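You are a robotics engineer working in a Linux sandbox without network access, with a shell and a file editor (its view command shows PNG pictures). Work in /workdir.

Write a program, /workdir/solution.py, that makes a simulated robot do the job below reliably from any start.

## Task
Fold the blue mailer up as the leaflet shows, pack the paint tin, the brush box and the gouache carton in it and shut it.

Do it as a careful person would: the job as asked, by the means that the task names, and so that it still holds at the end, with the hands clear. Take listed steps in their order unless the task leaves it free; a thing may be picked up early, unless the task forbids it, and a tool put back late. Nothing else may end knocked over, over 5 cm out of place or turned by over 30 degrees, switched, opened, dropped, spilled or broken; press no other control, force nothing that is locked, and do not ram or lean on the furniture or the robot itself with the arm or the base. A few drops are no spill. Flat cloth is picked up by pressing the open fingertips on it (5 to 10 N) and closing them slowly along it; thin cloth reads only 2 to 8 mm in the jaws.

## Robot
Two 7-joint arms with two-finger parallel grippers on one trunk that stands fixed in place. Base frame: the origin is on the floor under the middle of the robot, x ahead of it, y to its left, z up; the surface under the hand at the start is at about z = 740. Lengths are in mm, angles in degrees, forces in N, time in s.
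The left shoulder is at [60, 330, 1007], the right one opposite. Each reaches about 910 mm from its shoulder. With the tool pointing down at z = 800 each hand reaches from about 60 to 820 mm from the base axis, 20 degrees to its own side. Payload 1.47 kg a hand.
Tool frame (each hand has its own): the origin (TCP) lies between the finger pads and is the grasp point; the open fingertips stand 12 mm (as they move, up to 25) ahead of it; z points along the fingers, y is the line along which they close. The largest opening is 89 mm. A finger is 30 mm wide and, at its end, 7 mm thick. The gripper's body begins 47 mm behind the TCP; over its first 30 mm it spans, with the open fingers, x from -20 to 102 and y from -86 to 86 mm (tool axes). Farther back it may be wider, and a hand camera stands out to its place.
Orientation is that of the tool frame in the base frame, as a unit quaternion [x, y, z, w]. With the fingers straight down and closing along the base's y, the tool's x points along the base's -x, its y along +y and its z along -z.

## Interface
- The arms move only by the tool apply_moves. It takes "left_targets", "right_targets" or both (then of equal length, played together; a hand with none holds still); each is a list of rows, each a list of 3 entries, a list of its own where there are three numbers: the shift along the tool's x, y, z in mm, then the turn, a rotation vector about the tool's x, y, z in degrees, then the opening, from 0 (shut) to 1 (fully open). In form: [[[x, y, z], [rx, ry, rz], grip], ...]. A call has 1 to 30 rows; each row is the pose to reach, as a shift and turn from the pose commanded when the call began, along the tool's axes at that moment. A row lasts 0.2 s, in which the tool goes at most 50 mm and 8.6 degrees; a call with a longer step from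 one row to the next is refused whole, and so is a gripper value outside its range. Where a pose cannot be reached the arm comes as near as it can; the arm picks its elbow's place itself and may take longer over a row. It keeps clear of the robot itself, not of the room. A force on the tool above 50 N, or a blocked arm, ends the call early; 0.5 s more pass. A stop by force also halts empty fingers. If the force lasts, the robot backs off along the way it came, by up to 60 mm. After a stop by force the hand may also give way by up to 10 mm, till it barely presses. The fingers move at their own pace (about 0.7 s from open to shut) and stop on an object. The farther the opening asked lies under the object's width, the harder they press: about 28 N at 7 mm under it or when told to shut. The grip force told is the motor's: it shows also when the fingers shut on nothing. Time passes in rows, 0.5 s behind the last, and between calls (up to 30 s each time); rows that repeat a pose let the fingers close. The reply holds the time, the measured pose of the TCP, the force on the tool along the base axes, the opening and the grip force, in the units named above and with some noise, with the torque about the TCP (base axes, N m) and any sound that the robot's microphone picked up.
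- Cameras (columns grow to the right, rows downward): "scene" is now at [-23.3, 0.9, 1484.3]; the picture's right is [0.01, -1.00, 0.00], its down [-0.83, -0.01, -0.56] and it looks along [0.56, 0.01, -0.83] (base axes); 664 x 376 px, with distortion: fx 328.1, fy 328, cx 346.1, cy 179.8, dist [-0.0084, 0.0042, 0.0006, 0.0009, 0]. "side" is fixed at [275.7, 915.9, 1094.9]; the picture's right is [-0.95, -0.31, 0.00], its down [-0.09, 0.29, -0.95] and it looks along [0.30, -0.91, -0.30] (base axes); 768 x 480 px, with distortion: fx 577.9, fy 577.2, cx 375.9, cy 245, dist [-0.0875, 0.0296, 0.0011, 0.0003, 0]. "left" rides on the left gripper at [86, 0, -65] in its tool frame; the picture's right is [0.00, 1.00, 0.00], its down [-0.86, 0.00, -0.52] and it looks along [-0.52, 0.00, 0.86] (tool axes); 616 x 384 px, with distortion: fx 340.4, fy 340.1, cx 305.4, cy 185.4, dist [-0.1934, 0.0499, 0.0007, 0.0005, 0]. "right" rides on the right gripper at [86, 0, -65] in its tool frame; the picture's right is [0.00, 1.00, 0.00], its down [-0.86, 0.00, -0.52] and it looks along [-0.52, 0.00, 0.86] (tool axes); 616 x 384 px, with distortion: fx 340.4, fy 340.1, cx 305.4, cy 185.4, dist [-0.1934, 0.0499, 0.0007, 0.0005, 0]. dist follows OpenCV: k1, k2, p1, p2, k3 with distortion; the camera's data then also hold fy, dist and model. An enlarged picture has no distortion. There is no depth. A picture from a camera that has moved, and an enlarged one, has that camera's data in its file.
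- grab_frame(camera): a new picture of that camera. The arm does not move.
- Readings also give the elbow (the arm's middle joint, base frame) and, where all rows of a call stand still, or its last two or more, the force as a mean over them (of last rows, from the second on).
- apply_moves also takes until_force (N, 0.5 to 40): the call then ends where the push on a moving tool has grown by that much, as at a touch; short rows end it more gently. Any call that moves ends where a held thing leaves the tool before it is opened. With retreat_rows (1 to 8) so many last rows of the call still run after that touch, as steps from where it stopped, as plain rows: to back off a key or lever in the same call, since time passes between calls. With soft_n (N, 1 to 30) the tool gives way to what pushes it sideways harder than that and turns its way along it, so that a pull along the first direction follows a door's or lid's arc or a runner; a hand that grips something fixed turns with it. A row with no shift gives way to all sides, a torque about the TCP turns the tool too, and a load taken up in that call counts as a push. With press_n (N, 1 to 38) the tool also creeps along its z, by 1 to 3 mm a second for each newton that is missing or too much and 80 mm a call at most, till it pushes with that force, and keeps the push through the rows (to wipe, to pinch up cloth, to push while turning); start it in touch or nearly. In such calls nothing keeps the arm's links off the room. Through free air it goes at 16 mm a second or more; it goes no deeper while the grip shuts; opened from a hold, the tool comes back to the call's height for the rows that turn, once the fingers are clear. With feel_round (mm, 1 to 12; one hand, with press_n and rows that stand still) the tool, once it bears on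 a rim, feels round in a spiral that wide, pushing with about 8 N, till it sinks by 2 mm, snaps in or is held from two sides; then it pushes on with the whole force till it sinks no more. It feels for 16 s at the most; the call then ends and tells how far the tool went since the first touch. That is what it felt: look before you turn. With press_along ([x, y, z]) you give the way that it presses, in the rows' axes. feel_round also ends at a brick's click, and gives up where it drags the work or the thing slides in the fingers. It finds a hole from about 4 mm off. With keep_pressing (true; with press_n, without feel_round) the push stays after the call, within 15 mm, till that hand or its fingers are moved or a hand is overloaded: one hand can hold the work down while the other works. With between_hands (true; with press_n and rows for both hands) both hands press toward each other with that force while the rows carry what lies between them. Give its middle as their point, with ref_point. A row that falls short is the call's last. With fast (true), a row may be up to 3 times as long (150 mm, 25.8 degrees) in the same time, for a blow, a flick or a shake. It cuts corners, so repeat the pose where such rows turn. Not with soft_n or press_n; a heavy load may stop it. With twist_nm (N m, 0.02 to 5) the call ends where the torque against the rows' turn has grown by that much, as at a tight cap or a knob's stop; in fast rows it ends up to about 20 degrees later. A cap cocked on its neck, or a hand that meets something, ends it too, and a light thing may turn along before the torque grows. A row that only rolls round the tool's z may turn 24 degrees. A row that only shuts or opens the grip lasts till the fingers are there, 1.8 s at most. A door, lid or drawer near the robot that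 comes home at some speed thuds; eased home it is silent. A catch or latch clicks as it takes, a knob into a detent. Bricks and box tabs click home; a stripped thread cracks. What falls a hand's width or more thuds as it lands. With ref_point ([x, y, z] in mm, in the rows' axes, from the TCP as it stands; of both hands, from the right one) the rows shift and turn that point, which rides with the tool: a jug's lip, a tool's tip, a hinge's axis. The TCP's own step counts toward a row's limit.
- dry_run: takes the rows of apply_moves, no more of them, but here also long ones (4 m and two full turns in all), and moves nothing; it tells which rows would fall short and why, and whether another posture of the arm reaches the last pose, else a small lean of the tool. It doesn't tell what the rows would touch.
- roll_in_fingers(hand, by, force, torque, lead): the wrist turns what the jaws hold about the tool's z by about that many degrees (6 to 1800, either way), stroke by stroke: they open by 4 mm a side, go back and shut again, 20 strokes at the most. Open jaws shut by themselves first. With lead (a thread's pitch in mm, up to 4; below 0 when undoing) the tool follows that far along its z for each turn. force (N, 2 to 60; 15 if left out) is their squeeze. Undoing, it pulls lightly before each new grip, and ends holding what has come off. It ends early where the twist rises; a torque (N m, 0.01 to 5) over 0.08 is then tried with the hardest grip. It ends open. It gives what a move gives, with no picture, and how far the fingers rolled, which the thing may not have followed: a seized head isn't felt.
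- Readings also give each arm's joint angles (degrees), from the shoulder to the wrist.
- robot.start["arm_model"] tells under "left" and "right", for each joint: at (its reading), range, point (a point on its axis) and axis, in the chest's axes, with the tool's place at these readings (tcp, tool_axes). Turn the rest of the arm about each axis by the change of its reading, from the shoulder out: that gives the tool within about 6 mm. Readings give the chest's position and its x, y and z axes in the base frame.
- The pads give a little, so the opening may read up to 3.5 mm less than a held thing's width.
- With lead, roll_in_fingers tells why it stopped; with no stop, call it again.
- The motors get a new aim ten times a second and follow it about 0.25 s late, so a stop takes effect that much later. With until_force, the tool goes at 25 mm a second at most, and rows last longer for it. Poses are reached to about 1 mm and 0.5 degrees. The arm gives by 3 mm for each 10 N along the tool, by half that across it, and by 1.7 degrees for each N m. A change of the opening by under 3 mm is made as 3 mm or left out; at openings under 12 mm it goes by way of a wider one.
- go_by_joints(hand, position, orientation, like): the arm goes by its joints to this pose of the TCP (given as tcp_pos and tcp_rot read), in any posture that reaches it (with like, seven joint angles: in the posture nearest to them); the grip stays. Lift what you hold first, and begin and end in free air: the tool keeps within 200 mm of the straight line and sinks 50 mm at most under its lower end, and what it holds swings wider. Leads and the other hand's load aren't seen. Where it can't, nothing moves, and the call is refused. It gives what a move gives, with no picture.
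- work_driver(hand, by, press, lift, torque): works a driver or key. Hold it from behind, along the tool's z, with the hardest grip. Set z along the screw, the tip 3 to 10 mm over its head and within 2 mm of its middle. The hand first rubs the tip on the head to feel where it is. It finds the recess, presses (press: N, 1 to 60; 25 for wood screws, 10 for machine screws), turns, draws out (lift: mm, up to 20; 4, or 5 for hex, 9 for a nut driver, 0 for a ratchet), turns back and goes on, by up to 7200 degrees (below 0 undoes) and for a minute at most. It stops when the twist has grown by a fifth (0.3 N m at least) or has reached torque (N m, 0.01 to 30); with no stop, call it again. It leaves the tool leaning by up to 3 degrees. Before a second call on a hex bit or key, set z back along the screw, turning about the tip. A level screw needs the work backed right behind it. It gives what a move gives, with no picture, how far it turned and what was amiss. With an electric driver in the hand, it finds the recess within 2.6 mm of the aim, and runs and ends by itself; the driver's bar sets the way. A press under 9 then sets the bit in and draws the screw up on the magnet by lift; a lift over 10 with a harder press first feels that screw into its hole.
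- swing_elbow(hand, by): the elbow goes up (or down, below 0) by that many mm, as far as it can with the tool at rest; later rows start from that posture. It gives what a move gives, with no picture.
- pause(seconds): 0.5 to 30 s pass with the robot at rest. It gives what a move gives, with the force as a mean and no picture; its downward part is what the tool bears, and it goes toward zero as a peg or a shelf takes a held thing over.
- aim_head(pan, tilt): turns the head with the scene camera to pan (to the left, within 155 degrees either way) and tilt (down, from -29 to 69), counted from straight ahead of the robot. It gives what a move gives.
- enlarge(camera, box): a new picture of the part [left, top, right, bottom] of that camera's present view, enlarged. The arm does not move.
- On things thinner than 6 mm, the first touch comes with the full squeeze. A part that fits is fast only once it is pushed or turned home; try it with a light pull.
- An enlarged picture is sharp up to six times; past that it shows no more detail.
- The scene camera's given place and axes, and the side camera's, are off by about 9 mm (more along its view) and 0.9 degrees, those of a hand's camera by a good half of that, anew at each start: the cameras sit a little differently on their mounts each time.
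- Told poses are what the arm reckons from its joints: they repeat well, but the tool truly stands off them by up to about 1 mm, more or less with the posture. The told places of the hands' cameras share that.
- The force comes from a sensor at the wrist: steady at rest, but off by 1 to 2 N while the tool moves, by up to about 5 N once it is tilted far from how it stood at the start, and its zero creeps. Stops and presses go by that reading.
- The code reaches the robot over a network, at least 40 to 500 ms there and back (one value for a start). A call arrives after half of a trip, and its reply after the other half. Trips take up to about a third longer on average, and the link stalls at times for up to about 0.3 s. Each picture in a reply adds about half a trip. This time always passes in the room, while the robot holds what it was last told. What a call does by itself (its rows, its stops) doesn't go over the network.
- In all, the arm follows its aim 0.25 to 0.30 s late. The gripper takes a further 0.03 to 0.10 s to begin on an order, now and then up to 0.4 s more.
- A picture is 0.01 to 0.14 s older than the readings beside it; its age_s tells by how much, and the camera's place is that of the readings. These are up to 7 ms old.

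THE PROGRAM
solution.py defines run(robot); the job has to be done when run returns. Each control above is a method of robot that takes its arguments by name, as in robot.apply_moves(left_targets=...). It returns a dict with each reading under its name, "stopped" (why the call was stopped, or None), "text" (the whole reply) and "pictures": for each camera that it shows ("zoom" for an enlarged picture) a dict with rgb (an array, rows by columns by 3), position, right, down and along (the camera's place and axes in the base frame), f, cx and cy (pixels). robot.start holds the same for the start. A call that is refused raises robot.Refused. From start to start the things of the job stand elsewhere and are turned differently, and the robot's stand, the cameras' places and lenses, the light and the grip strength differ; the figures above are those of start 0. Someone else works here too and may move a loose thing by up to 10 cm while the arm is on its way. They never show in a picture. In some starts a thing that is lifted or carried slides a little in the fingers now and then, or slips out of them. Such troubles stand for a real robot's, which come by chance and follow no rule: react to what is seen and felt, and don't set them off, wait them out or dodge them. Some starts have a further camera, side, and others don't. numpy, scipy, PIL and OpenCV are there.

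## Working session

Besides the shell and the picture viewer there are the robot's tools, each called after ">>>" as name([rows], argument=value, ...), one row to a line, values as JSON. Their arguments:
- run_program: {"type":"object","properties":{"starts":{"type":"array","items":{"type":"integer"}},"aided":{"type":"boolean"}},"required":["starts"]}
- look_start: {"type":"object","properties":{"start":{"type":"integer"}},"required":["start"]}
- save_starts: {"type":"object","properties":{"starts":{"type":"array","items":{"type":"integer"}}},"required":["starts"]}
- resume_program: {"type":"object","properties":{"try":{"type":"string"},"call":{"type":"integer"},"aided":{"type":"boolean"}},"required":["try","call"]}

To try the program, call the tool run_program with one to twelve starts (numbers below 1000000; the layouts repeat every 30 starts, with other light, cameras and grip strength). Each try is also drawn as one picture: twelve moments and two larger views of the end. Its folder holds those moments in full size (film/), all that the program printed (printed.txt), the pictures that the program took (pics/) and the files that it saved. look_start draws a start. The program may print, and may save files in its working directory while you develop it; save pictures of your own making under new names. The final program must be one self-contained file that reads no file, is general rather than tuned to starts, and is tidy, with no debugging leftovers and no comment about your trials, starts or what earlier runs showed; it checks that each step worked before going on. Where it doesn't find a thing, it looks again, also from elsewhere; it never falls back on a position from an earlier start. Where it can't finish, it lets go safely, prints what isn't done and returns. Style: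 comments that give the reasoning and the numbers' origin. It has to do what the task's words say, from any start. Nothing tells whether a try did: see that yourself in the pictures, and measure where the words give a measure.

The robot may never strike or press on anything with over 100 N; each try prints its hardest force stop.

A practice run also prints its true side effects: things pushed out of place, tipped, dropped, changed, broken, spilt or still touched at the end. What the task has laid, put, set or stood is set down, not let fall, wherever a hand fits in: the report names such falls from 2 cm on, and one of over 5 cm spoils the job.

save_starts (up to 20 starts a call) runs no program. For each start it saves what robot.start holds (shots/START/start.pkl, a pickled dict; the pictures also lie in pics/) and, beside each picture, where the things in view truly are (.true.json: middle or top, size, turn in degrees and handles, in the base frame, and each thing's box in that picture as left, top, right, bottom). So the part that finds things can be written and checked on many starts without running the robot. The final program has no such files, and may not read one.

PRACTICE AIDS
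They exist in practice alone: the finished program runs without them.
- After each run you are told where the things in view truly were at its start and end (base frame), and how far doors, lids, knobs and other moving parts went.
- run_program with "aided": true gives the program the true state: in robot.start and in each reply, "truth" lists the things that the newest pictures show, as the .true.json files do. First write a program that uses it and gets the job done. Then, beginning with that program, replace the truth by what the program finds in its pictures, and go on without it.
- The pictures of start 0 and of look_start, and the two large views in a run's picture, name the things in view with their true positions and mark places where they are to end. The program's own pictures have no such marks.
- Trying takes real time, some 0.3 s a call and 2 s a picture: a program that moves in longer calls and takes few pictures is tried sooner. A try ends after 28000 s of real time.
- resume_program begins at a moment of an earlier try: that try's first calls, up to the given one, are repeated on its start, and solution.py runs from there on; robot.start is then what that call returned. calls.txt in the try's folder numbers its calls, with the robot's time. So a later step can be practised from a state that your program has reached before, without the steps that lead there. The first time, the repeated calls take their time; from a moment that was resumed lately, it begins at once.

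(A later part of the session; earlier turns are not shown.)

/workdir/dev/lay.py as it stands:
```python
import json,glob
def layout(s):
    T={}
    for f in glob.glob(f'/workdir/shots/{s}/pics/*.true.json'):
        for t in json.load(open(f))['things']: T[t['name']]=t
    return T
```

```bash
cd /workdir; cat src/6_pack.py; cat dev/mk.sh; cat dev/hook*.py 2>/dev/null | head -120; ls dev
```

```text
# ----------------------------------------------------------------------------------- packing

BOARD = 9.0              # the thickness of the board that the goods lie on
BITE = 8.5               # how far the fingertips reach down a good's sides: they thicken above that

# Side by side the goods would leave no room for fingers, so they are stacked in the middle.
TIN = Good("the paint tin", "red", 125, 52, 16, rounding=1.4)
BRUSH_BOX = Good("the brush box", "green", 160, 36, 16)
CARTON = Good("the gouache carton", "white", 90, 26, 17)
GOODS = (TIN, BRUSH_BOX, CARTON)


def opening_way(place, slope=80):
    """The left hand's shut fingers, from before the upright lid to where it lies flat behind."""
    slopes = np.linspace(max(slope + 20, 100), -5, 12)
    return [place.pose(on_lid(s, slope) + (-50, -PAD_HALF, 0), DOWN, vec(0, 1, 0), 0)
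            for s, slope in [(210, slopes[0])] + [(150, slope) for slope in slopes]]


def packing_ways(place):
    """The ways at the packing place that come nearest to the arms' limits."""
    yield LEFT, opening_way(place)[::4]
    yield RIGHT, [on_flap_corner(place, RIGHT, 35, fold) for fold in (0, 60, 120)]
    for side in HAND:
        yield side, [drawn_back(on_wing_middle(place, side, 35, 0), 90), on_wing_middle(place, side, 28, 90)]
        yield side, [astride(place, side, slope, u, 6) for slope, u in ((35, 190), (35, 61), (125, 61), (101, 220))]
        yield side, spreading_way(place, side, 99)


PACK_STATION = Station(Place(440, 140, -93), RIGHT, [(-90, 235), (0, 240), (90, 235)], packing_ways)


def open_lid(job):
    """Bend the lid back until it stays at about 40 degrees, clear of the hand that packs."""
    rig = job.rig
    job.hold(PACK_STATION)
    box = job.look({"lid": 15})
    if box.slope > 48:
        poses = opening_way(box.place, box.slope)
        rig.go(LEFT, jaws(0))
        rig.fly(LEFT, *poses[::4])
        rig.go(LEFT, *poses, step=25)
        rig.pause(3)
        rig.go(LEFT, *poses[:3:-2], shifted(poses[3], 50 * UP))
        rig.park(LEFT)
        job.expect({"lid": -52})
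    job.leave_wall()
    if job.look({"lid": 12, "flap": 12, "left wing": 10, "right wing": 10}).slope > 52:
        raise Trouble("the lid does not stay open")


def true_up_again(job):
    """The rest of the work is done here, and the right hand's camera is to guide the packing."""
    job.settle(PACK_STATION)
    job.true_up(RIGHT, ((170, 10, 30), (-95, 10, -30), (-10, -10, 0)), job.spread(job.box), FAR)


def bed(good):
    """The height at which a good is to lie in the tray."""
    return CARD + sum(other.height for other in GOODS[:[other.name for other in GOODS].index(good.name)])


def refind(good, views, reach, spread):
    """Fit a good that lies within this reach of where it is thought to be; its sides may be in
    the light or in the shade."""
    fits = []
    for sides in (True, False):
        guess, _ = search(good.but(dict(sides=sides)), views[-1], good["x"] + vec(-reach, reach),
                          good["y"] + vec(-reach, reach), good["yaw"] + np.arange(-15, 16, 3))
        fits.append(fit(guess, views, spread, (6, 4, 3, 2.5)))
    found = max(fits, key=lambda found: found.support)
    if found.support < 0.55:
        raise Trouble(f"{good.name} is not where it seemed to be")
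    return found.body


def find(job, good):
    """Search all of the table for a good, and fit it to an enlarged picture."""
    room, eyes = job.room, job.eyes
    wide = eyes.grab("scene")
    good = good.but(dict(x=500.0, y=-100.0, z=TABLE + BOARD + good.height / 2))
    good, _ = search(good, wide, (220, 850), (-500, 500), range(0, 180, 12),
                     lambda points: room.lookup(room.low, points))
    # If its line of sight leads into the tray, it lies there and not on the board.
    sight = good.middle - wide.position
    x, y, z = good.middle + sight * (bed(good) - BOARD) / sight[2]
    if (np.abs(job.box.place.local((x, y, z))[:2]) < (HALF_U, HALF_V)).all():
        good = good.but(dict(x=x, y=y, z=z))
    view = eyes.close_up(np.vstack(good.faces()), 70).hide(job.box.faces(["front"]))
    return refind(good, [view], 30, PLACE_SPREAD)


def is_packed(job, good):
    """Whether it lies in the tray, clear of where the wings (u = 90) and the flap come down."""
    corners = job.box.place.local(np.vstack(good.faces()))
    return np.abs(corners[:, 0]).max() < 84.5 and np.abs(corners[:, 1]).max() < 45


def over_good(place, good, u, w, facing, gap=None):
    """A hand with its jaws across a good's width; the point is between its fingertips."""
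    return place.pose((u, 0, w), DOWN, vec(facing, 0, 0), gap, (0, 0, tip_ahead(good.width)))


def pick_up(job, good):
    """Grip a good.  Returns how the hand lies on it: the turn of its camera, and how far off its
    middle it holds it."""
    rig, eyes = job.rig, job.eyes

    def on(depth, u=0, gap=None):
        top = good["z"] + good.height / 2 - TABLE
        return over_good(good.place, good, u, top - depth, facing, gap)

    def merit(choice):
        nonlocal good, facing
        good, facing = choice
        way = [on(-75), on(BITE), on(-90)] + [over_good(job.box.place, good, 0, w, facing) for w in (110, 10)]
        return rig.plan(RIGHT, way).score - abs(wrap(good["yaw"] - job.box["yaw"])) / 20

    facing = 1
    good, facing = max(itertools.product((good, good.but({"yaw": good["yaw"] + 180})), (1, -1)), key=merit)
    rig.go(RIGHT, jaws(good.width + 24))
    rig.fly(RIGHT, on(-75), on(BITE), *(over_good(job.box.place, good, 0, w, facing) for w in (110, 10)))
    # The hand's camera is the truer one.  Its two pictures give the height as well, and the last
    # shows that the good is still there.
    views = []
    for height, reach in ((75, 30), (14, 8)):
        rig.go(RIGHT, on(-height), STAY, step=25)
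        views.append(eyes.grab("right"))
        good = refind(good, views, reach, dict(x=8, y=8, yaw=4, z=6))
    for spare, u in ((12, 0), (6, 0), (6, 20), (6, -20)):      # a neighbour may lie close by
        rig.go(RIGHT, on(-8, u, good.width + spare), STAY, STAY, step=15)
        rig.go(RIGHT, on(BITE, u), step=5, until_force=5)
        if rig.measured(RIGHT).p[2] < on(5.5).p[2]:
            rig.grip(RIGHT, good.name, good.width, good.width - 5)
            return facing, u
        rig.go(RIGHT, on(-8, u), step=15)
    raise Trouble(f"the fingers find no room beside {good.name}")


def pack(job, good):
    """Set a good in the middle of the tray, on the ones before it."""
    rig = job.rig
    job.settle(PACK_STATION)
    good = find(job, good)
    dropped, job.dropped = job.dropped, False
    if is_packed(job, good) and not dropped:     # what fell in is taken up again and set down
        return
    facing, u = pick_up(job, good)
    taken = rig.told[RIGHT]._replace(gap=None)
    tips = good.height - BITE                    # over the good's underside

    def above(w):
        return over_good(job.box.place, good, u, w + tips, facing)

    high = above(RIM + 15)
    lifted = shifted(taken, UP * (high.p[2] - taken.p[2]))
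    # From farther back than the tray, the straight way would graze a wing: so come in from the side.
    aside, behind, _ = job.box.place.local(lifted.p)
    way = [lifted]
    if behind > 0 and abs(aside) > HALF_U:
        way.append(shifted(high, job.box.place.R[:, 0] * math.copysign(max(abs(aside), 260), aside)))
    try:
        rig.go(RIGHT, *way, high, STAY, step=25)
        job.confirm(job.box.place)
        rig.go(RIGHT, above(bed(good) - 5), step=4, until_force=4)
        if rig.measured(RIGHT).p[2] > above(bed(good) + 15).p[2]:
            raise Trouble(f"{good.name} caught on something")
    except Trouble:
        job.dropped = RIGHT not in rig.holds
        if not job.dropped:                      # back to where it came from
            rig.go(RIGHT, rig.told[RIGHT]._replace(p=vec(*rig.told[RIGHT].p[:2], high.p[2])), *way[::-1],
                   shifted(taken, 15 * UP), step=25)
            rig.go(RIGHT, shifted(taken, 5 * DOWN), step=4, until_force=4)
            rig.release(RIGHT, good.width + 8)
        raise
    rig.release(RIGHT, good.width + 4)
    rig.go(RIGHT, above(bed(good) + 15), step=8)
    rig.go(RIGHT, above(130))
    rig.park(RIGHT)
    job.look()
    if not is_packed(job, find(job, good)):
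        raise Trouble(f"{good.name} does not lie as it should")


# ---------------------------------------------------------------------------------- shutting

def on_flap_corner(place, side, slope, fold, gap=None):
    along = lid_axes(slope + fold)[0]
    return place.pose(on_lid(LID, slope) + 30 * along + (62 * side, 0, 0),
                      vec(-side * cos(24), 0, 0) - along * sin(24), -along, gap)


def on_wing_middle(place, side, slope, fold, gap=None):
    return on_wing(place, side, on_lid(71, slope), slope, fold, 25, 18, 1, gap)


def astride(place, side, slope, u, height, spare=4):
    """One finger sweeps a wing, this high over the lid; the other lies behind the lid as an anvil."""
    along, inward = lid_axes(slope)
    gap = height + CARD + spare
    return place.pose(on_lid(71, slope) + (gap / 2 - MID - spare) * inward + (side * u, 0, 0),
                      vec(-side, 0, 0), -along, gap, (0, 0, tip_ahead(gap)))


def fold_flap(job):
    """Pinch a corner of the tuck flap and fold it to 120 degrees; it stays at about 70."""
    rig = job.rig
    job.settle(PACK_STATION)
    box = job.look({"lid": 8, "flap": 12}, ({"flap": 0}, {"flap": 60}))
    if box["flap"] > 58:
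        return
    place, slope = box.place, box.slope
    side = max((RIGHT, LEFT), key=lambda side: min(8, rig.plan(
        side, [on_flap_corner(place, side, slope, fold) for fold in (0, 60, 120)]).score))
    pinch = partial(on_flap_corner, place, side, slope)
    start = pinch(box["flap"], 45)
    turning = [pinch(fold) for fold in np.linspace(box["flap"], 120, 13)]
    rig.fly(side, drawn_back(start, 100), *turning[::3])
    rig.go(side, drawn_back(start, 55), step=25)
    job.confirm(place)
    rig.go(side, start, STAY, step=25)
    rig.grip(side, "the tuck flap", CARD)
    rig.go(side, *turning, *wait(6), turn=5)
    rig.go(side, *(pinch(fold) for fold in range(110, 69, -10)), turn=5)
    rig.release(side, 35)
    rig.go(side, drawn_back(rig.told[side], 100))
    rig.park(side)
    job.expect({"flap": 69})
    if job.look({"lid": 8, "flap": 15})["flap"] < 58:
        raise Trouble(f"the tuck flap stands at {job.box['flap']:.0f} degrees only")


def spreading_way(place, side, slope):
    """Clear of a wing, round it as it stands at 113 degrees, and with it at 87."""
    pose = on_wing(place, side, on_lid(62, slope), slope, 78, 40, 48, -1, 45)
    behind, pulled = (shifted(pose, place.R @ (side * (9.2 + 59 * cos(fold)), 0, 0)) for fold in (113, 87))
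    return [drawn_back(behind, 80), behind, pulled]


def spread_wings(job):
    """Bend both wings back to square: there is only 10 mm between the brush box and the walls.

    The hands pull against each other, each with its inner finger behind a wing's edge.
    """
    rig = job.rig
    ways = {side: spreading_way(job.box.place, side, job.box.slope) for side in HAND}
    for side in HAND:
        rig.fly(side, *ways[side])
    rig.move({side: [way[1], STAY] for side, way in ways.items()}, step=20)
    rig.move({side: [way[2], *wait(0.6), way[1]] for side, way in ways.items()}, step=6)
    rig.move({side: [way[0]] for side, way in ways.items()}, step=20)
    job.expect({"left wing": 88, "right wing": 88})


def fold_wings(job):
    """Fold both wings flat on the lid, so that they stay a little past square, and raise the lid.

    One hand or the other always has hold of the lid, for the tray would slide away from a push.
    """
    rig = job.rig
    job.settle(PACK_STATION)
    box = job.look({"lid": 8, "left wing": 30, "right wing": 30})
    place, slope = box.place, box.slope

    def pinch(side, fold, slope=slope, gap=None):
        return on_wing_middle(place, side, slope, fold, gap)

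    def sweeping(side, slope=slope):
        # The anvil must not slide under load, or it curls up: so the hand first goes all the way
        # in, on the wing's arc, and only then shuts.
        at = partial(astride, place, side, slope)
        return ([at(135, 38)] + [at(WING_U + 46 * cos(fold), 46 * sin(fold) - 1) for fold in range(70, 131, 15)]
                + [at(61, height, 0) for height in (30, 24, 18, 12)])

    def flat(side, slope):
        return astride(place, side, slope, 61, 6, 0)._replace(gap=0)

    starts = {side: pinch(side, box[f"{HAND[side]} wing"], gap=45) for side in HAND}
    turning = {side: [pinch(side, fold, 28) for fold in np.linspace(box[f"{HAND[side]} wing"], 90, 10)[1:]]
               for side in HAND}
    for side in HAND:
        rig.fly(side, drawn_back(starts[side], 90), starts[side], *turning[side][2::3])
    rig.move({side: [drawn_back(starts[side], 55)] for side in HAND}, step=25)
    job.confirm(place)
    rig.move({side: [starts[side], STAY] for side in HAND}, step=25)
    rig.move({side: [jaws(0)] for side in HAND})
    for side in HAND:
        rig.grip(side, "the lid's wing", CARD)
    # A first fold leaves the wings at 50 degrees, which the open jaws can span.
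    rig.move({side: turning[side] + wait(2) for side in HAND}, turn=5)
    rig.move({side: [pinch(side, fold, 28) for fold in (80, 70, 60)] + [pinch(side, 50)] for side in HAND}, turn=5)
    job.expect({"left wing": 50, "right wing": 50})
    for side in (RIGHT, LEFT):
        rig.release(side, 30)
        rig.go(side, drawn_back(rig.told[side], 70))
        rig.fly(side, astride(place, side, slope, 190, 38), *(flat(side, s) for s in (slope, 80, 125)))
        rig.go(side, sweeping(side)[0], step=20)
        rig.go(side, *sweeping(side), STAY, flat(side, slope), step=7)
        rig.grip(side, "the wing flat on the lid", 2 * CARD)
    # Taken on to 125 degrees, the lid stays about upright.
    rig.move({side: [flat(side, s) for s in np.linspace(slope, 125, 12)] + wait(4) for side in HAND}, turn=5)
    rig.move({side: [flat(side, s) for s in np.linspace(125, 101, 4)] for side in HAND}, turn=5)
    job.expect({"lid": 9, "left wing": 103, "right wing": 103})
    for side in (LEFT, RIGHT):
        rig.holds.pop(side)
        rig.go(side, *sweeping(side, 101)[::-1], step=8)
        rig.go(side, astride(place, side, 101, 220, 38))
    spread_wings(job)
    for side in HAND:
        rig.park(side)
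    box = job.look({"lid": 8, "flap": 8, "left wing": 12, "right wing": 12})
    if min(box["left wing"], box["right wing"]) < 78:
        raise Trouble("a wing would not clear its side wall")


def shut_lid(job):
    """Bring the lid down with one finger on it and one on the flap, which steers the flap inside."""
    rig = job.rig
    job.settle(PACK_STATION)
    box = job.look({"lid": 8, "flap": 8})
    place, gap = box.place, 58

    def steadying(u, w):
        return place.pose((-u, -15, w), vec(sin(20), 0, -cos(20)), vec(-1, 0, 0), 0, (-PAD_HALF, 0, TIP))

    def on_flap(slope, fold, r):
        along, inward = lid_axes(slope + fold)
        return place.pose(on_lid(LID, slope) + r * along - MID * inward + (15, gap / 2, 0), DOWN, vec(1, 0, 0),
                          gap, (0, 0, tip_ahead(gap)))

    def on_top(slope, s, deeper=0):
        return place.pose(on_lid(s, slope) - MID * lid_axes(slope)[1] + (15, -gap / 2, -deeper), DOWN,
                          vec(1, 0, 0), gap, (0, 0, tip_ahead(gap)))

    rig.go(LEFT, jaws(0))
    rig.fly(LEFT, steadying(220, 150), steadying(97, 70))
    rig.go(LEFT, steadying(130, 100))
    job.confirm(place)
    rig.go(LEFT, steadying(97, 84), STAY)
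    unloaded = rig.read(LEFT, "force")
    rig.touch(LEFT, steadying(97, 55))
    rig.exert({LEFT: unloaded + 13 * UP})
    start = on_flap(box.slope, box["flap"], 45)
    tuck = [on_flap(*corner) for corner in ((108, 77, 44), (120, 86, 42), (135, 98, 38), (142, 106, 35),
                                            (150, 111, 30), (158, 108, 23))]
    home = [on_top(*corner) for corner in ((163, 62), (170, 78), (178, 85), (180, 85, 3), (180, 85, 6))]
    rig.go(RIGHT, jaws(gap))
    rig.fly(RIGHT, shifted(start, place.R @ (150, 0, 70)), start, *tuck[::2], home[-1])
    rig.go(RIGHT, shifted(start, 60 * UP), start, STAY)
    rig.go(RIGHT, *tuck, step=6)
    rig.go(RIGHT, *home, STAY, step=4)
    rig.pause(8)
    rig.go(RIGHT, on_top(180, 85, -70), step=10)
    rig.go(LEFT, steadying(110, 110), steadying(160, 170))
    job.expect({"lid": 90, "flap": 90, "left wing": 92, "right wing": 92})
    for side in HAND:
        rig.park(side)
    if job.look({"lid": 10}).slope < 174:
        raise Trouble(f"the lid stands {180 - job.box.slope:.0f} degrees open")


# ----------------------------------------------------------------------------------- the job

TRIES = 4

STEPS = (
    ("finding the mailer", survey),
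    ("folding up the front wall", fold_front),
    ("folding up the back wall", fold_back),
    *((f"folding in the {HAND[side]} ears", partial(fold_ears, side=side)) for side in (LEFT, RIGHT)),
    *((f"locking the {HAND[side]} side wall", partial(lock_side, side=side)) for side in (RIGHT, LEFT)),
    ("opening the lid wide", open_lid),
    ("measuring the tray", true_up_again),
    *((f"packing {good.name}", partial(pack, good=good)) for good in GOODS),
    ("folding the tuck flap", fold_flap),
    ("folding the lid's wings", fold_wings),
    ("shutting the lid", shut_lid))


def run(robot):
    job = Job(robot)
    for number, (name, step) in enumerate(STEPS):
        for _ in range(TRIES):
            try:
                step(job)
                break
            except Trouble as trouble:
                print(f"Trouble in {name}: {trouble}.")
                job.let_go()
        else:
            print("Not done: " + ", ".join(name for name, _ in STEPS[number:]) + ".")
            return
    print("The mailer is folded, packed and shut.")
#!/bin/bash
# mk.sh                      pure program
# mk.sh dev "PY" [state]     with hook; PY = extra python; state = runs/X/state_K.pkl
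cd /workdir
cat src/[0-9]_*.py > solution.py
if [ $# -gt 0 ]; then cat dev/hook.py >> solution.py
  if [ -n "$3" ]; then python3 - "$3" >> solution.py <<'P'
import sys,base64,re,zlib,pickle
b=open(sys.argv[1],'rb').read(); S=zlib.decompress(b)
print("FIRST=%s; STATE=%r"%(re.search(r'state_(\d+)',sys.argv[1]).group(1),base64.b64encode(zlib.compress(S,9)).decode()))
print('resume at call',pickle.loads(S)['n'],file=sys.stderr)
P
  fi
  if [ -f "$2" ]; then cat "$2" >> solution.py; else echo -e "$2" >> solution.py; fi
fi
python3 -m py_compile solution.py


# ---- dev hook
import pickle as _pk, base64 as _b64, zlib as _zl
np.set_printoptions(precision=1, suppress=True, linewidth=200)
import builtins as _bi
def print(*a,**k):
    t=' '.join(map(str,a)); open('log.txt','a').write(t+'\n')
    if VERB or not t.startswith(('   fit','==','   NOTE')) and 'left the tool' not in t or 'hardest' in t or 'thud' in t or 'leant' in t: _bi.print(t)
TRUTH={}; STATE=None; FIRST=0; LAST=99; VERB=1; MOM=0; LOOKS=[]
TN={'front':'front wall','back':'back wall','flap':'tuck flap','left wing':'left lid wing','right wing':'right lid wing'}
ab=lambda n:''.join(w[0] for w in n.split()).upper() if ' ' in n else n
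class Proxy:
    def __init__(s,r): s._r=r; s.start=dict(r.start); s.Refused=r.Refused; s.n=0; s.t=0; s.hp=''; s.note(r.start)
    def note(s,o):
        s.t=o.get('time_s',s.t)
        for t in o.get('truth',[]): TRUTH[t['name'].replace('blue mailer ','')]=dict(t,at=s.n)
    def __getattr__(s,n):
        f=getattr(s._r,n)
        def g(**k):
            try: o=f(**k)
            except s.Refused as e: print('   REFUSED',s.n,n,str(e)[:150]); raise
            s.n+=1; s.note(o)
            if o.get('stopped') and 'as much as' not in o['stopped']: print('   STOP',s.n,o['stopped'][:130])
            for l in o['text'].splitlines():
                if l.startswith('heard') or 'out of reach' in l or 'leant' in l or ('hardest press' in l and l!=s.hp): print('   NOTE',s.n,l[:200])
                if 'hardest press' in l: s.hp=l
            if 'left_force' in o:
                wr=JOB.rig.arms[RIGHT].wall_room(JOB.rig.arms[RIGHT].balls(np.array(o['right_joint angles']),o['right_opening']))
                if wr<-6 and s.n>1: print(f'   WALL {s.n} {wr:.0f}')
            if 'left_force' in o and JOB.box:
                P=JOB.box.place; ff=lambda x:','.join(f'{a:.0f}' for a in x); m=TRUTH.get('blue mailer'); line=f"{s.n} {n[:5]} {s.t:.0f}s"
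                for h in ('left','right'):
                    tip=P.local(o[h+'_tcp_pos']+Rotation.from_quat(o[h+'_tcp_rot']).apply([0,0,24]))
                    if np.linalg.norm(tip)<330: line+=f" |{h[0]} {ff(tip)} F{ff(P.R.T@o[h+'_force'])} g{o[h+'_opening']:.0f}"+(f" M{ff(100*P.R.T@o[h+'_moment'])} G{o[h+'_grip_force']:.0f}" if MOM else '')
                line+=' | '+' '.join(sorted(f"{ab(n)}={t['now']:.0f}" for n,t in TRUTH.items() if 'now' in t and abs(t['now'])>1.5 and t['at']==s.n))
                if m and m['at']==s.n: line+=f" @{ff(P.local(m['centre']))} {m['yaw']-P.yaw:.0f}"+(f" t{m['tilt']}" if m['tilt'] else '')
                open('trace.txt','a').write(line+'\n')
            return o
        return g
def save(name,obj): open(name,'wb').write(_zl.compress(_pk.dumps(obj),1))
def pack_view(v):
    return dict(camera=v.camera,png=cv2.imencode('.png',v.raw.astype(np.uint8))[1].tobytes(),told=v.told,focal=v.focal,centre=v.centre,lens=v.lens,open=cv2.imencode('.png',(v.open*255).astype(np.uint8))[1].tobytes())
GN={'red':'paint tin','green':'brush box','white':'gouache carton'}
def versus(b,names):
    if isinstance(b,Good):
        t=TRUTH.get(GN[b.colour]); return 'no truth' if not t else f"{b.colour} err {vec(*(b.middle-t['centre']),wrap(b['yaw']-t['yaw'],180))}"+('' if t['at']>=JOB.rig.robot.n-1 else ' old')
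    m=TRUTH.get('blue mailer'); o=f"({b['x']:.0f},{b['y']:.0f},{b['yaw']:.0f})"
    if m: o+=f" e({b['x']-m['centre'][0]:.0f},{b['y']-m['centre'][1]:.0f},{b['yaw']-m['yaw']:.0f})"+(f"t{m['tilt']}" if m['tilt'] else '')+('' if m['at']>=JOB.rig.robot.n-1 else 'old')
    for n in names:
        if n in b.CUT and (names[n]!=4 or abs(b[n]-TRUTH.get(TN.get(n,n),{'now':b[n]})['now'])>6 and TRUTH[TN.get(n,n)]['at']>=JOB.rig.robot.n-1): t=TRUTH.get(TN.get(n,n)); o+=f" {ab(n)}={b[n]:.0f}"+(f"/{t['now']:.0f}"+('' if t['at']>=JOB.rig.robot.n-1 else '?') if t else '')
    return o
_fit=fit; LASTFIT=[]
def fit(body,views,spread,*a,**k):
    f=_fit(body,views,spread,*a,**k)
    if not isinstance(body,Good): print(f'   fit {JOB.rig.robot.n} s{f.support:.2f} c{cover(f.body,views[0])/100:.0f}',versus(f.body,spread))
    if not a or a[0]!=FAR or len(views)>1 or cover(f.body,views[0])>cover(LASTFIT[0].body,views[0]): keep(body,views,spread,f)
    LASTFIT[:]=[f]; return f
def keep(body,views,spread,f):
    save(f'look_{JOB.rig.robot.n:03d}.pkl',dict(views=[pack_view(v) for v in views],mounts=dict(JOB.eyes.mounts),colours=JOB.eyes.colours,kind=body.colour,prior=body.values,expected=JOB.box.values if JOB.box else None,found=f.body.values,spread=spread,truth=TRUTH,n=JOB.rig.robot.n))
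_refind=refind
def refind(good,views,reach,spread):
    global fit
    L=[]; outer=fit
    def fit(*a,**k): L.append(_fit(*a,**k)); return L[-1]
    try: return _refind(good,views,reach,spread)
    finally:
        fit=outer; f=max(L,key=lambda f:f.support); keep(good,views,spread,f)
        print(f'   fit {JOB.rig.robot.n}',views[-1].camera,'/'.join(f'{x.support:.2f}' for x in L),versus(f.body,spread))
def angles(): return ' '.join(sorted(f"{ab(n)}={t['now']:.0f}" for n,t in TRUTH.items() if 'now' in t and abs(t['now'])>1.5))
P3=lambda p:(p.x,p.y,p.yaw)
def dump(job):
    h=job.eyes.head; r=job.room.__dict__
    return dict(n=job.rig.robot.n,start={k:job.rig.robot.start[k] for k in ('arm_model','chest position','chest axes')},now={k:v for k,v in job.rig.now.items() if k.startswith(('left_','right_'))},
      box=job.box.values,room={k:(v.astype(np.int16) if k in('inside','free') else v) for k,v in r.items() if k!='grid'},mounts=job.eyes.mounts,colours=job.eyes.colours,
      head=dict(camera='scene',raw=np.zeros(h.raw.shape,np.uint8),told=h.told,focal=h.focal,centre=h.centre,lens=h.lens),told={k:tuple(v) for k,v in job.rig.told.items()},holds=job.rig.holds,
      held=job.held and (job.held.side,P3(job.held.place),job.held.facing),places={P3(k):P3(v) for k,v in job.places.items()},
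      rest={k:v for k,v in job.__dict__.items() if k not in('rig','eyes','box','room','held','places')},truth=TRUTH)
def restore(r,S):
    r.start={**S['now'],**S['start'],**r.start}; r.n=S['n']; job=Job(r); TRUTH.update({**S['truth'],**TRUTH})
    job.box=Mailer(0,0,0).but(S['box']); job.room=object.__new__(Room); job.room.__dict__.update(S['room'],grid=table_grid(Room.X,Room.Y,Room.CELL))
    job.rig.arms[RIGHT].bound=min(-445,S['room'].get('right_end',Room.Y[0]+5*np.percentile(np.argmax(S['room']['inside'][65:130]>0,axis=1),75))+45)
    job.eyes.mounts=S['mounts']; job.eyes.colours=S['colours']; job.eyes.head=object.__new__(View); job.eyes.head.__dict__.update(S['head'])
    job.rig.told={k:Pose(*v) for k,v in S['told'].items()}; job.rig.holds=S['holds']; job.__dict__.update({k:v for k,v in S['rest'].items() if k!='front_at_rest'}); job.locked=S['rest'].get('locked',{s for s in HAND if job.box[HAND[s]+' outer wall']>80}); job.rig.things=lambda:[job.box.balls(),job.room.balls]
    W={P3(s.wish):s.wish for s in (BACK_STATION,PACK_STATION,*SIDE_STATIONS.values())}; job.places={W[k]:Place(*v) for k,v in S['places'].items() if k in W}
    if S['held']: side,p,f=S['held']; job.held=Hold(side,next((q for q in job.places.values() if P3(q)==p),Place(*p)),f)
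    return job
_run=run; _Job=Job
def run(robot):
    global JOB,Job,STEPS
    r=Proxy(robot); JOB=restore(r,_pk.loads(_zl.decompress(_b64.b64decode(STATE)))) if STATE else Job(r); Job=lambda robot:JOB
    def wrapped(k,name,step):
        def f(job):
            try: step(job)
            except Trouble: print('   at call',r.n,angles()); raise
            if job.room: save(f'state_{k+1}.pkl',dump(job))
            print(f'== {k} {name[-24:]} n={r.n} t={r.t:.0f}',angles() if VERB>1 else '')
        return f
    STEPS=[(name,wrapped(k,name,step)) for k,(name,step) in enumerate(STEPS)][FIRST:LAST]
    _run(r); print(angles())
base.py
e1.py
e10.py
e11.py
e12.py
e13.py
e2.py
e3.py
e4.py
e5.py
e6.py
e7.py
e8.py
e9.py
ed.py
f.sh
fake.py
fitk.py
hook.py
kin.py
lay.py
lib.py
mk.sh
mont.py
out.sh
rect.py
rf.py
src_0410
src_0530
src_0600
src_0745
steps.py
summ.py
t1.py
t10.py
t11.py
t12.py
t13.py
t14.py
t15.py
t16.py
t17.py
t18.py
t19.py
t2.py
t20.py
t21.py
t22.py
t23.py
t24.py
t25.py
t26.py
t27.py
t28.py
t29.py
t3.py
t30.py
t4.py
t5.py
t6.py
t7.py
t8.py
t9.py
tr.sh
v1.py
vl.py
wall.py
x.py
x1.py
x2.py
```

```bash
cd /workdir; ls runs | tail -12; cat dev/f.sh; cat runs/081_start8/log.txt | head -40; head -60 runs/081_start8/trace.txt
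```

```text
080_start17
080_start21
080_start24
080_start4
080_start6
081_start1
081_start26
081_start3
081_start5
081_start7
081_start8
081_start9
#!/bin/bash
# f.sh RUN from to [sed-extra]
awk -v a=$2 -v b=$3 '$1>=a && $1<=b' /workdir/runs/$1/trace.txt | sed "s/ lid=[-0-9]*//; s/ [LR]LW=[-0-9]*//g; $4" | cut -c1-160
   fit 5 s0.77 c1000 (527,211,-113) e(-8,-21,0)
   fit 17 s1.00 c1042 (536,232,-113) e(1,-0,0)
== 0 finding the mailer n=17 t=27 
   fit 18 s1.00 c1041 (536,232,-112) e(1,-0,1) front=1/0
   fit 18 s1.00 c1041 (536,232,-112) e(1,-0,1) front=1/0
   fit 24 s1.00 c581 (536,232,-112) e(1,-0,1)
   fit 24 s1.00 c581 (536,232,-112) e(1,-0,1)
   STOP 38 stopped in row 3 (right hand): the arm was blocked (hand on something outside); the commanded pose is now the measured one
   at call 38 
Trouble in folding up the front wall: stopped in row 3 (right hand): the arm was blocked (hand on something outside); the commanded pose is now the measured one.
   fit 47 s1.00 c1041 (536,233,-112) e(1,-1,1) front=1/-0
   fit 47 s1.00 c1041 (536,233,-112) e(1,-1,1) front=1/-0
   fit 53 s1.00 c578 (536,233,-112) e(1,-1,1)
   fit 53 s1.00 c578 (536,233,-112) e(1,-1,1)
   STOP 67 stopped in row 3 (right hand): the arm was blocked (hand on something outside); the commanded pose is now the measured one
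   at call 67 
Trouble in folding up the front wall: stopped in row 3 (right hand): the arm was blocked (hand on something outside); the commanded pose is now the measured one.
   fit 76 s1.00 c1042 (536,235,-113) e(1,-1,0) front=1/-0
   fit 76 s1.00 c1042 (536,235,-113) e(1,-1,0) front=1/-0
   fit 82 s1.00 c579 (536,235,-113) e(1,-1,0)
   fit 82 s1.00 c579 (536,235,-113) e(1,-1,0)
   STOP 96 stopped in row 3 (right hand): the arm was blocked (hand on something outside); the commanded pose is now the measured one
   at call 96 
Trouble in folding up the front wall: stopped in row 3 (right hand): the arm was blocked (hand on something outside); the commanded pose is now the measured one.
Not done: folding up the front wall, folding up the back wall, folding in the left ears, folding in the right ears, locking the right side wall, locking the left side wall, opening the lid wide, measuring the tray, packing the paint tin, packing the brush box, packing the gouache carton, folding the tuck flap, folding the lid's wings, shutting the lid.

7 go_by 13s |l -149,-33,252 F0,-0,0 g89 |  @-22,-1,1 -0
8 pause 15s |l -150,-33,251 F0,0,0 g89 |  @-22,-1,1 -0
10 go_by 17s |l -20,72,271 F-0,-0,0 g89 |  @-22,-1,1 -0
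11 pause 19s |l -21,72,271 F-0,-0,0 g89 |  @-22,-1,1 -0
13 go_by 22s |l 67,70,273 F-0,-0,0 g89 |  @-22,-1,1 -0
14 pause 23s |l 67,70,273 F-0,0,0 g89 |  @-22,-1,1 -0
17 go_by 27s |  @-22,-1,1 -0
19 apply 30s |  @0,-1,1 -1
20 go_by 37s |l -45,-149,85 F0,0,0 g0 |  @0,-1,1 -1
21 apply 38s |l -45,-148,26 F0,0,0 g0 |  @0,-1,1 -1
22 go_by 42s |l -45,-148,26 F0,0,0 g0 |r -51,34,73 F0,0,0 g0 |  @0,-1,1 -1
23 apply 43s |l -45,-148,26 F0,-0,-0 g0 |r -50,35,28 F0,0,0 g0 |  @0,-1,1 -1
25 apply 45s |l -45,-144,7 F0,0,0 g0 |r -50,35,12 F0,-0,0 g0 |  @0,-1,1 -1
26 apply 47s |l -45,-144,7 F0,-0,0 g0 |r -51,36,5 F-0,0,1 g0 |  @0,-1,1 -1
27 apply 49s |l -45,-144,0 F0,-0,1 g0 |r -51,36,5 F-0,0,1 g0 |  @0,-1,1 -1
28 apply 51s |l -45,-144,0 F0,-0,0 g0 |r -52,34,4 F2,2,6 g0 |  @-2,-2,1 -1
29 apply 53s |l -45,-144,0 F0,-0,0 g0 |r -52,34,4 F2,5,10 g0 |  @-2,-2,1 -1
30 apply 55s |l -45,-144,1 F0,-0,0 g0 |r -52,33,3 F3,5,15 g0 |  @-2,-2,1 -1
31 apply 56s |l -45,-144,1 F0,-0,0 g0 |r -52,33,3 F2,6,18 g0 |  @-2,-2,1 -1
32 apply 58s |l -45,-144,1 F0,-0,0 g0 |r -52,33,3 F1,7,20 g0 |  @-2,-2,1 -1
33 apply 59s |l -45,-144,1 F0,-0,0 g0 |r -52,33,3 F2,7,23 g0 |  @-2,-2,1 -1
34 apply 62s |l -45,-137,0 F-0,-15,10 g0 |r -52,33,3 F2,7,22 g0 |  @-2,-2,1 -1
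35 apply 63s |l -45,-137,0 F0,-14,6 g0 |r -52,33,3 F2,8,24 g0 |  @-2,-2,1 -1
36 apply 64s |l -45,-137,0 F-0,-17,6 g0 |r -52,33,3 F0,8,25 g0 |  @-2,-2,1 -1
37 apply 66s |l -45,-137,0 F0,-14,1 g0 |r -52,33,3 F3,7,27 g0 |  @-2,-2,1 -1
38 apply 67s |l -45,-137,2 F0,-2,5 g0 |r -52,33,4 F2,-0,3 g0 |  @-2,-2,1 -1
39 apply 68s |l -45,-137,2 F1,-3,6 g0 |r -52,33,4 F2,-0,3 g0 |  @-2,-2,1 -1
40 apply 70s |l -45,-136,2 F0,-3,6 g0 |r -20,32,65 F0,0,-0 g0 |  @-2,-2,2 -1
41 apply 71s |l -45,-136,2 F0,-3,6 g0 |r -20,32,105 F0,-0,-0 g0 |  @-2,-2,2 -1
42 apply 72s |l -45,-136,2 F1,-3,6 g0 |r -21,32,105 F0,-0,-0 g0 |  @-2,-2,2 -1
43 apply 74s |l -46,-135,70 F0,-0,0 g0 |r -21,32,105 F0,0,0 g0 |  @-2,-2,2 -1
44 apply 75s |l -46,-135,110 F0,-0,0 g0 |r -21,32,105 F0,0,0 g0 |  @-2,-2,2 -1
45 go_by 78s |l -46,-135,110 F0,0,1 g0 |  @-2,-2,2 -1
46 go_by 82s |  @-2,-2,2 -1
48 apply 84s |  @-0,-1,2 -1
49 go_by 90s |l -45,-148,85 F-0,-0,0 g0 |  @-0,-1,2 -1
50 apply 91s |l -45,-148,26 F0,0,1 g0 |  @-0,-1,2 -1
51 go_by 95s |l -45,-148,24 F0,0,0 g0 |r -51,35,72 F0,0,0 g0 |  @-0,-1,2 -1
52 apply 96s |l -45,-148,25 F0,0,0 g0 |r -51,35,28 F0,0,1 g0 |  @-0,-1,2 -1
54 apply 98s |l -45,-144,7 F0,-0,0 g0 |r -51,35,13 F0,-0,0 g0 |  @-0,-1,2 -1
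55 apply 100s |l -45,-144,7 F0,-0,0 g0 |r -51,35,4 F0,-0,1 g0 |  @-0,-1,1 -1
56 apply 102s |l -45,-144,0 F0,0,0 g0 |r -50,36,4 F0,-0,1 g0 |  @-0,-1,1 -1
57 apply 104s |l -45,-144,0 F0,-0,0 g0 |r -51,34,4 F1,2,5 g0 |  @-0,-1,1 -1
58 apply 106s |l -45,-144,0 F0,-0,1 g0 |r -52,32,4 F3,3,10 g0 |  @-2,-3,1 -1
59 apply 107s |l -45,-144,0 F0,0,0 g0 |r -52,32,3 F-0,6,14 g0 |  @-2,-3,1 -1
60 apply 109s |l -45,-144,1 F0,0,0 g0 |r -52,32,3 F7,5,20 g0 |  @-2,-3,1 -1
61 apply 110s |l -45,-144,0 F0,0,0 g0 |r -52,32,3 F-2,8,20 g0 |  @-2,-3,1 -1
62 apply 112s |l -45,-144,1 F0,0,0 g0 |r -52,32,3 F4,7,24 g0 |  @-2,-3,1 -1
63 apply 114s |l -45,-138,0 F1,-16,11 g0 |r -52,32,3 F3,7,23 g0 |  @-2,-3,1 -1
64 apply 116s |l -45,-138,0 F-2,-15,7 g0 |r -52,32,3 F-0,8,23 g0 |  @-2,-3,1 -1
65 apply 117s |l -45,-138,0 F-0,-14,2 g0 |r -52,32,3 F4,7,26 g0 |  @-2,-3,1 -1
66 apply 118s |l -45,-138,0 F1,-17,4 g0 |r -52,32,3 F-1,8,25 g0 |  @-2,-3,1 -1
67 apply 120s |l -45,-136,3 F1,-3,7 g0 |r -53,32,5 F0,0,3 g0 |  @-2,-2,2 -1
68 apply 121s |l -45,-136,3 F0,-3,7 g0 |r -53,32,4 F0,1,3 g0 |  @-2,-2,2 -1
69 apply 123s |l -45,-136,3 F1,-3,7 g0 |r -20,31,65 F-0,0,0 g0 |  @-2,-2,2 -1
70 apply 124s |l -45,-136,3 F1,-3,7 g0 |r -20,31,105 F0,-0,-0 g0 |  @-2,-2,2 -1
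71 apply 125s |l -45,-136,3 F1,-3,7 g0 |r -20,31,105 F-0,-0,0 g0 |  @-2,-2,2 -1
72 apply 126s |l -46,-135,70 F-0,-0,0 g0 |r -20,31,105 F-0,-0,-0 g0 |  @-2,-2,2 -1
73 apply 128s |l -46,-135,111 F-0,0,0 g0 |r -20,31,105 F-0,-0,0 g0 |  @-2,-2,2 -1
74 go_by 131s |l -46,-135,110 F0,0,1 g0 |  @-2,-2,2 -1
```

```bash
cd /workdir; cat dev/t29.py; cat dev/lib.py | head -80; cat runs/081_start1/log.txt | grep -v "^   fit" | cut -c1-220
```

```text
import sys; A=sys.argv[1:]; sys.argv=['x','1','2','3']
exec(open('/workdir/dev/fake.py').read().replace("if __name__=='__main__':","if 0:"))
_sf=share_front
def share_front(job):
    b=_sf(job); p=job.box.place
    print(f'   at {p.x:.0f},{p.y:.0f},{p.yaw:.0f} score {b[0]:.0f}',*( [b[1],b[2].args[1:],b[3].args[2:],'|',why(job.rig.arms[b[1]],front_way(b[2])),'|',why(job.rig.arms[-b[1]],[b[3](70),b[3](3)],b[4])] if len(b)>1 else []))
    return b
for n in A: test(int(n),only=2)
import glob,json,pickle,time,sys
exec(compile(''.join(open(_f).read() for _f in sorted(glob.glob('/workdir/src/[0-9]_*.py'))),'/workdir/solution.py','exec'))
from PIL import Image
np.set_printoptions(precision=1,suppress=True,linewidth=200)
exec(open('/workdir/dev/lay.py').read())
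class StartOnly:
    Refused=type('Refused',(Exception,),{})
    def __init__(s,n): s.start=pickle.load(open(f'/workdir/shots/{n}/start.pkl','rb'))
def overlay(view,body,scale=1,all_=False):
    im=np.clip(view.raw*(140/np.median(view.raw))**0.7,0,255).astype(np.uint8); im[view.open<0.5]=im[view.open<0.5]*0.75
    im=cv2.resize(im,None,fx=scale,fy=scale,interpolation=cv2.INTER_CUBIC)
    F=body.faces(); pairs,n=view.rim(F); P=view.project(np.vstack(F))
    px=lambda p:tuple(int(c*16) for c in (p+0.5)*scale-0.5)
    if all_:
        for i in view.shown(F): cv2.polylines(im,[np.array([px(p) for p in view.project(F[i])],np.int32)],True,(255,160,0),1,cv2.LINE_AA,4)
    if len(pairs):
        m=P[pairs].mean(1); d=view.edges(body.colour,m,n,4)
        for a,e in zip(m,d): cv2.circle(im,px(a),18,(255,0,0) if np.isnan(e) else (255,255,0) if abs(e)>1.5 else (0,255,0),-1,cv2.LINE_AA,4)
    return im
def sheet(ims,cols,w,out='/workdir/view/m.png',labels=None):
    h=int(w*0.6); W=np.zeros((h*((len(ims)+cols-1)//cols),w*cols,3),np.uint8)
    for i,im in enumerate(ims):
        s=min(w/im.shape[1],h/im.shape[0]); im=cv2.resize(im,(int(im.shape[1]*s),int(im.shape[0]*s)),interpolation=cv2.INTER_AREA)
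        if labels: cv2.putText(im,str(labels[i]),(3,13),0,0.45,(255,255,0),1,cv2.LINE_AA)
        W[h*(i//cols):,w*(i%cols):][:im.shape[0],:im.shape[1]]=im
    Image.fromarray(W).save(out)
import zlib
def load(p): return pickle.loads(zlib.decompress(open(p,'rb').read()))
def unpack_view(d,mounts,colours):
    v=object.__new__(View); v.camera=d['camera']; v.raw=cv2.imdecode(np.frombuffer(d['png'],np.uint8),-1).astype(np.float32); v.told=d['told']; v.focal=d['focal']; v.centre=d['centre']; v.lens=d['lens']; v.open=cv2.imdecode(np.frombuffer(d['open'],np.uint8),-1).astype(np.float32)/255
    v.remount(mounts[v.camera]); v.balance(colours[v.camera]); return v
def room_pic(room,view):
    im=sample(view.raw,view.project(room.grid)); im=np.clip(im*(140/np.median(view.raw))**0.7,0,255).astype(np.uint8)
    im=cv2.resize(im,None,fx=2,fy=2); 
    for m,c in (((room.inside>0).astype(np.uint8),(0,255,0)),(room.taken,(255,0,0))):
        cs,_=cv2.findContours(cv2.resize(m,None,fx=2,fy=2,interpolation=cv2.INTER_NEAREST),cv2.RETR_LIST,cv2.CHAIN_APPROX_NONE); cv2.drawContours(im,cs,-1,c,1)
    return np.ascontiguousarray(im[::-1,::-1])

def getlook(p):
    D=load(p); V=[unpack_view(d,D['mounts'],D['colours']) for d in D['views']]
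    b={'blue':Mailer(0,0,0),'red':TIN,'green':BRUSH_BOX,'white':CARTON}[D['kind']]
    return D,V,b.but(D['prior']),b.but(D['found'])

def getjob(p):
    S=load(p); r=type('R',(),dict(start={**S['now'],**S['start']}))(); job=Job(r)
    job.box=Mailer(0,0,0).but(S['box']); job.room=object.__new__(Room); job.room.__dict__.update(S['room'],grid=table_grid(Room.X,Room.Y,Room.CELL))
    job.rig.arms[RIGHT].bound=min(-445,S['room']['right_end']+45); job.rig.things=lambda:[job.box.balls(),job.room.balls]; job.S=S
    return job
def why(arm,way,other=None):
    p=arm.plan(way,other)
    if p.postures is None: return 'unreachable'
    Q=p.postures; B=[arm.balls(q,max(w.gap or 0 for w in way)) for q in Q]; m=np.minimum(Q-arm.low,arm.high-Q).min(0)
    return f"score {p.score:.0f} jnt{m.argmin()+1} {m.min():.0f} elb {Q[:,3].min():.0f} swing {Q[np.abs(Q[:,2]).argmax(),2]:.0f} wall {min(map(arm.wall_room,B)):.0f}"+(f" apart {min(clearance(b,other) for b in B):.0f}" if other is not None else '')
   WALL 2 -55
== 0 finding the mailer n=17 t=23 
== 1 olding up the front wall n=43 t=74 
== 2 folding up the back wall n=71 t=137 
== 3 folding in the left ears n=88 t=195 
== 4 olding in the right ears n=115 t=259 
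   STOP 133 stopped in row 3 (right hand): the held thing left the tool; the commanded pose is now the measured one
   NOTE 133 heard: click, click
   STOP 134 stopped in row 9 (right hand): the held thing left the tool; the commanded pose is now the measured one
   STOP 135 stopped in row 5 (right hand): the held thing left the tool; the commanded pose is now the measured one
   STOP 136 stopped in row 9 (right hand): the held thing left the tool; the commanded pose is now the measured one
   STOP 137 stopped in row 9 (right hand): the held thing left the tool; the commanded pose is now the measured one
   STOP 138 stopped in row 9 (right hand): the held thing left the tool; the commanded pose is now the measured one
== 5 king the right side wall n=146 t=323 
   at call 172 BW=88 FW=90 LBE=80 LFE=89 RBE=90 RFE=90 RIW=90 ROW=90 RWT=89 lid=-15
Trouble in locking the left side wall: the side wall is not between the fingers.
   STOP 179 stopped (left hand): the force on the tool passed its limit at 57 N (the readings are from after the stop); the commanded pose is 
While letting go: stopped (left hand): the force on the tool passed its limit at 57 N (the readings are from after the stop); the commanded pose is now the measured one
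   at call 204 BW=88 FW=90 LBE=80 LFE=22 LOW=-2 LWT=39 RBE=90 RFE=90 RIW=92 ROW=90 RWT=87 lid=-17
Trouble in locking the left side wall: the side wall is not between the fingers.
   at call 232 BW=88 FW=89 LBE=80 LFE=22 LWT=40 RBE=90 RFE=90 RIW=92 ROW=90 RWT=87 lid=-17
Trouble in locking the left side wall: the side wall is not between the fingers.
Not done: locking the left side wall, opening the lid wide, measuring the tray, packing the paint tin, packing the brush box, packing the gouache carton, folding the tuck flap, folding the lid's wings, shutting the lid.
BW=88 FW=90 LBE=80 LFE=22 LWT=40 RBE=90 RFE=90 RIW=92 ROW=90 RWT=87 lid=-17
```

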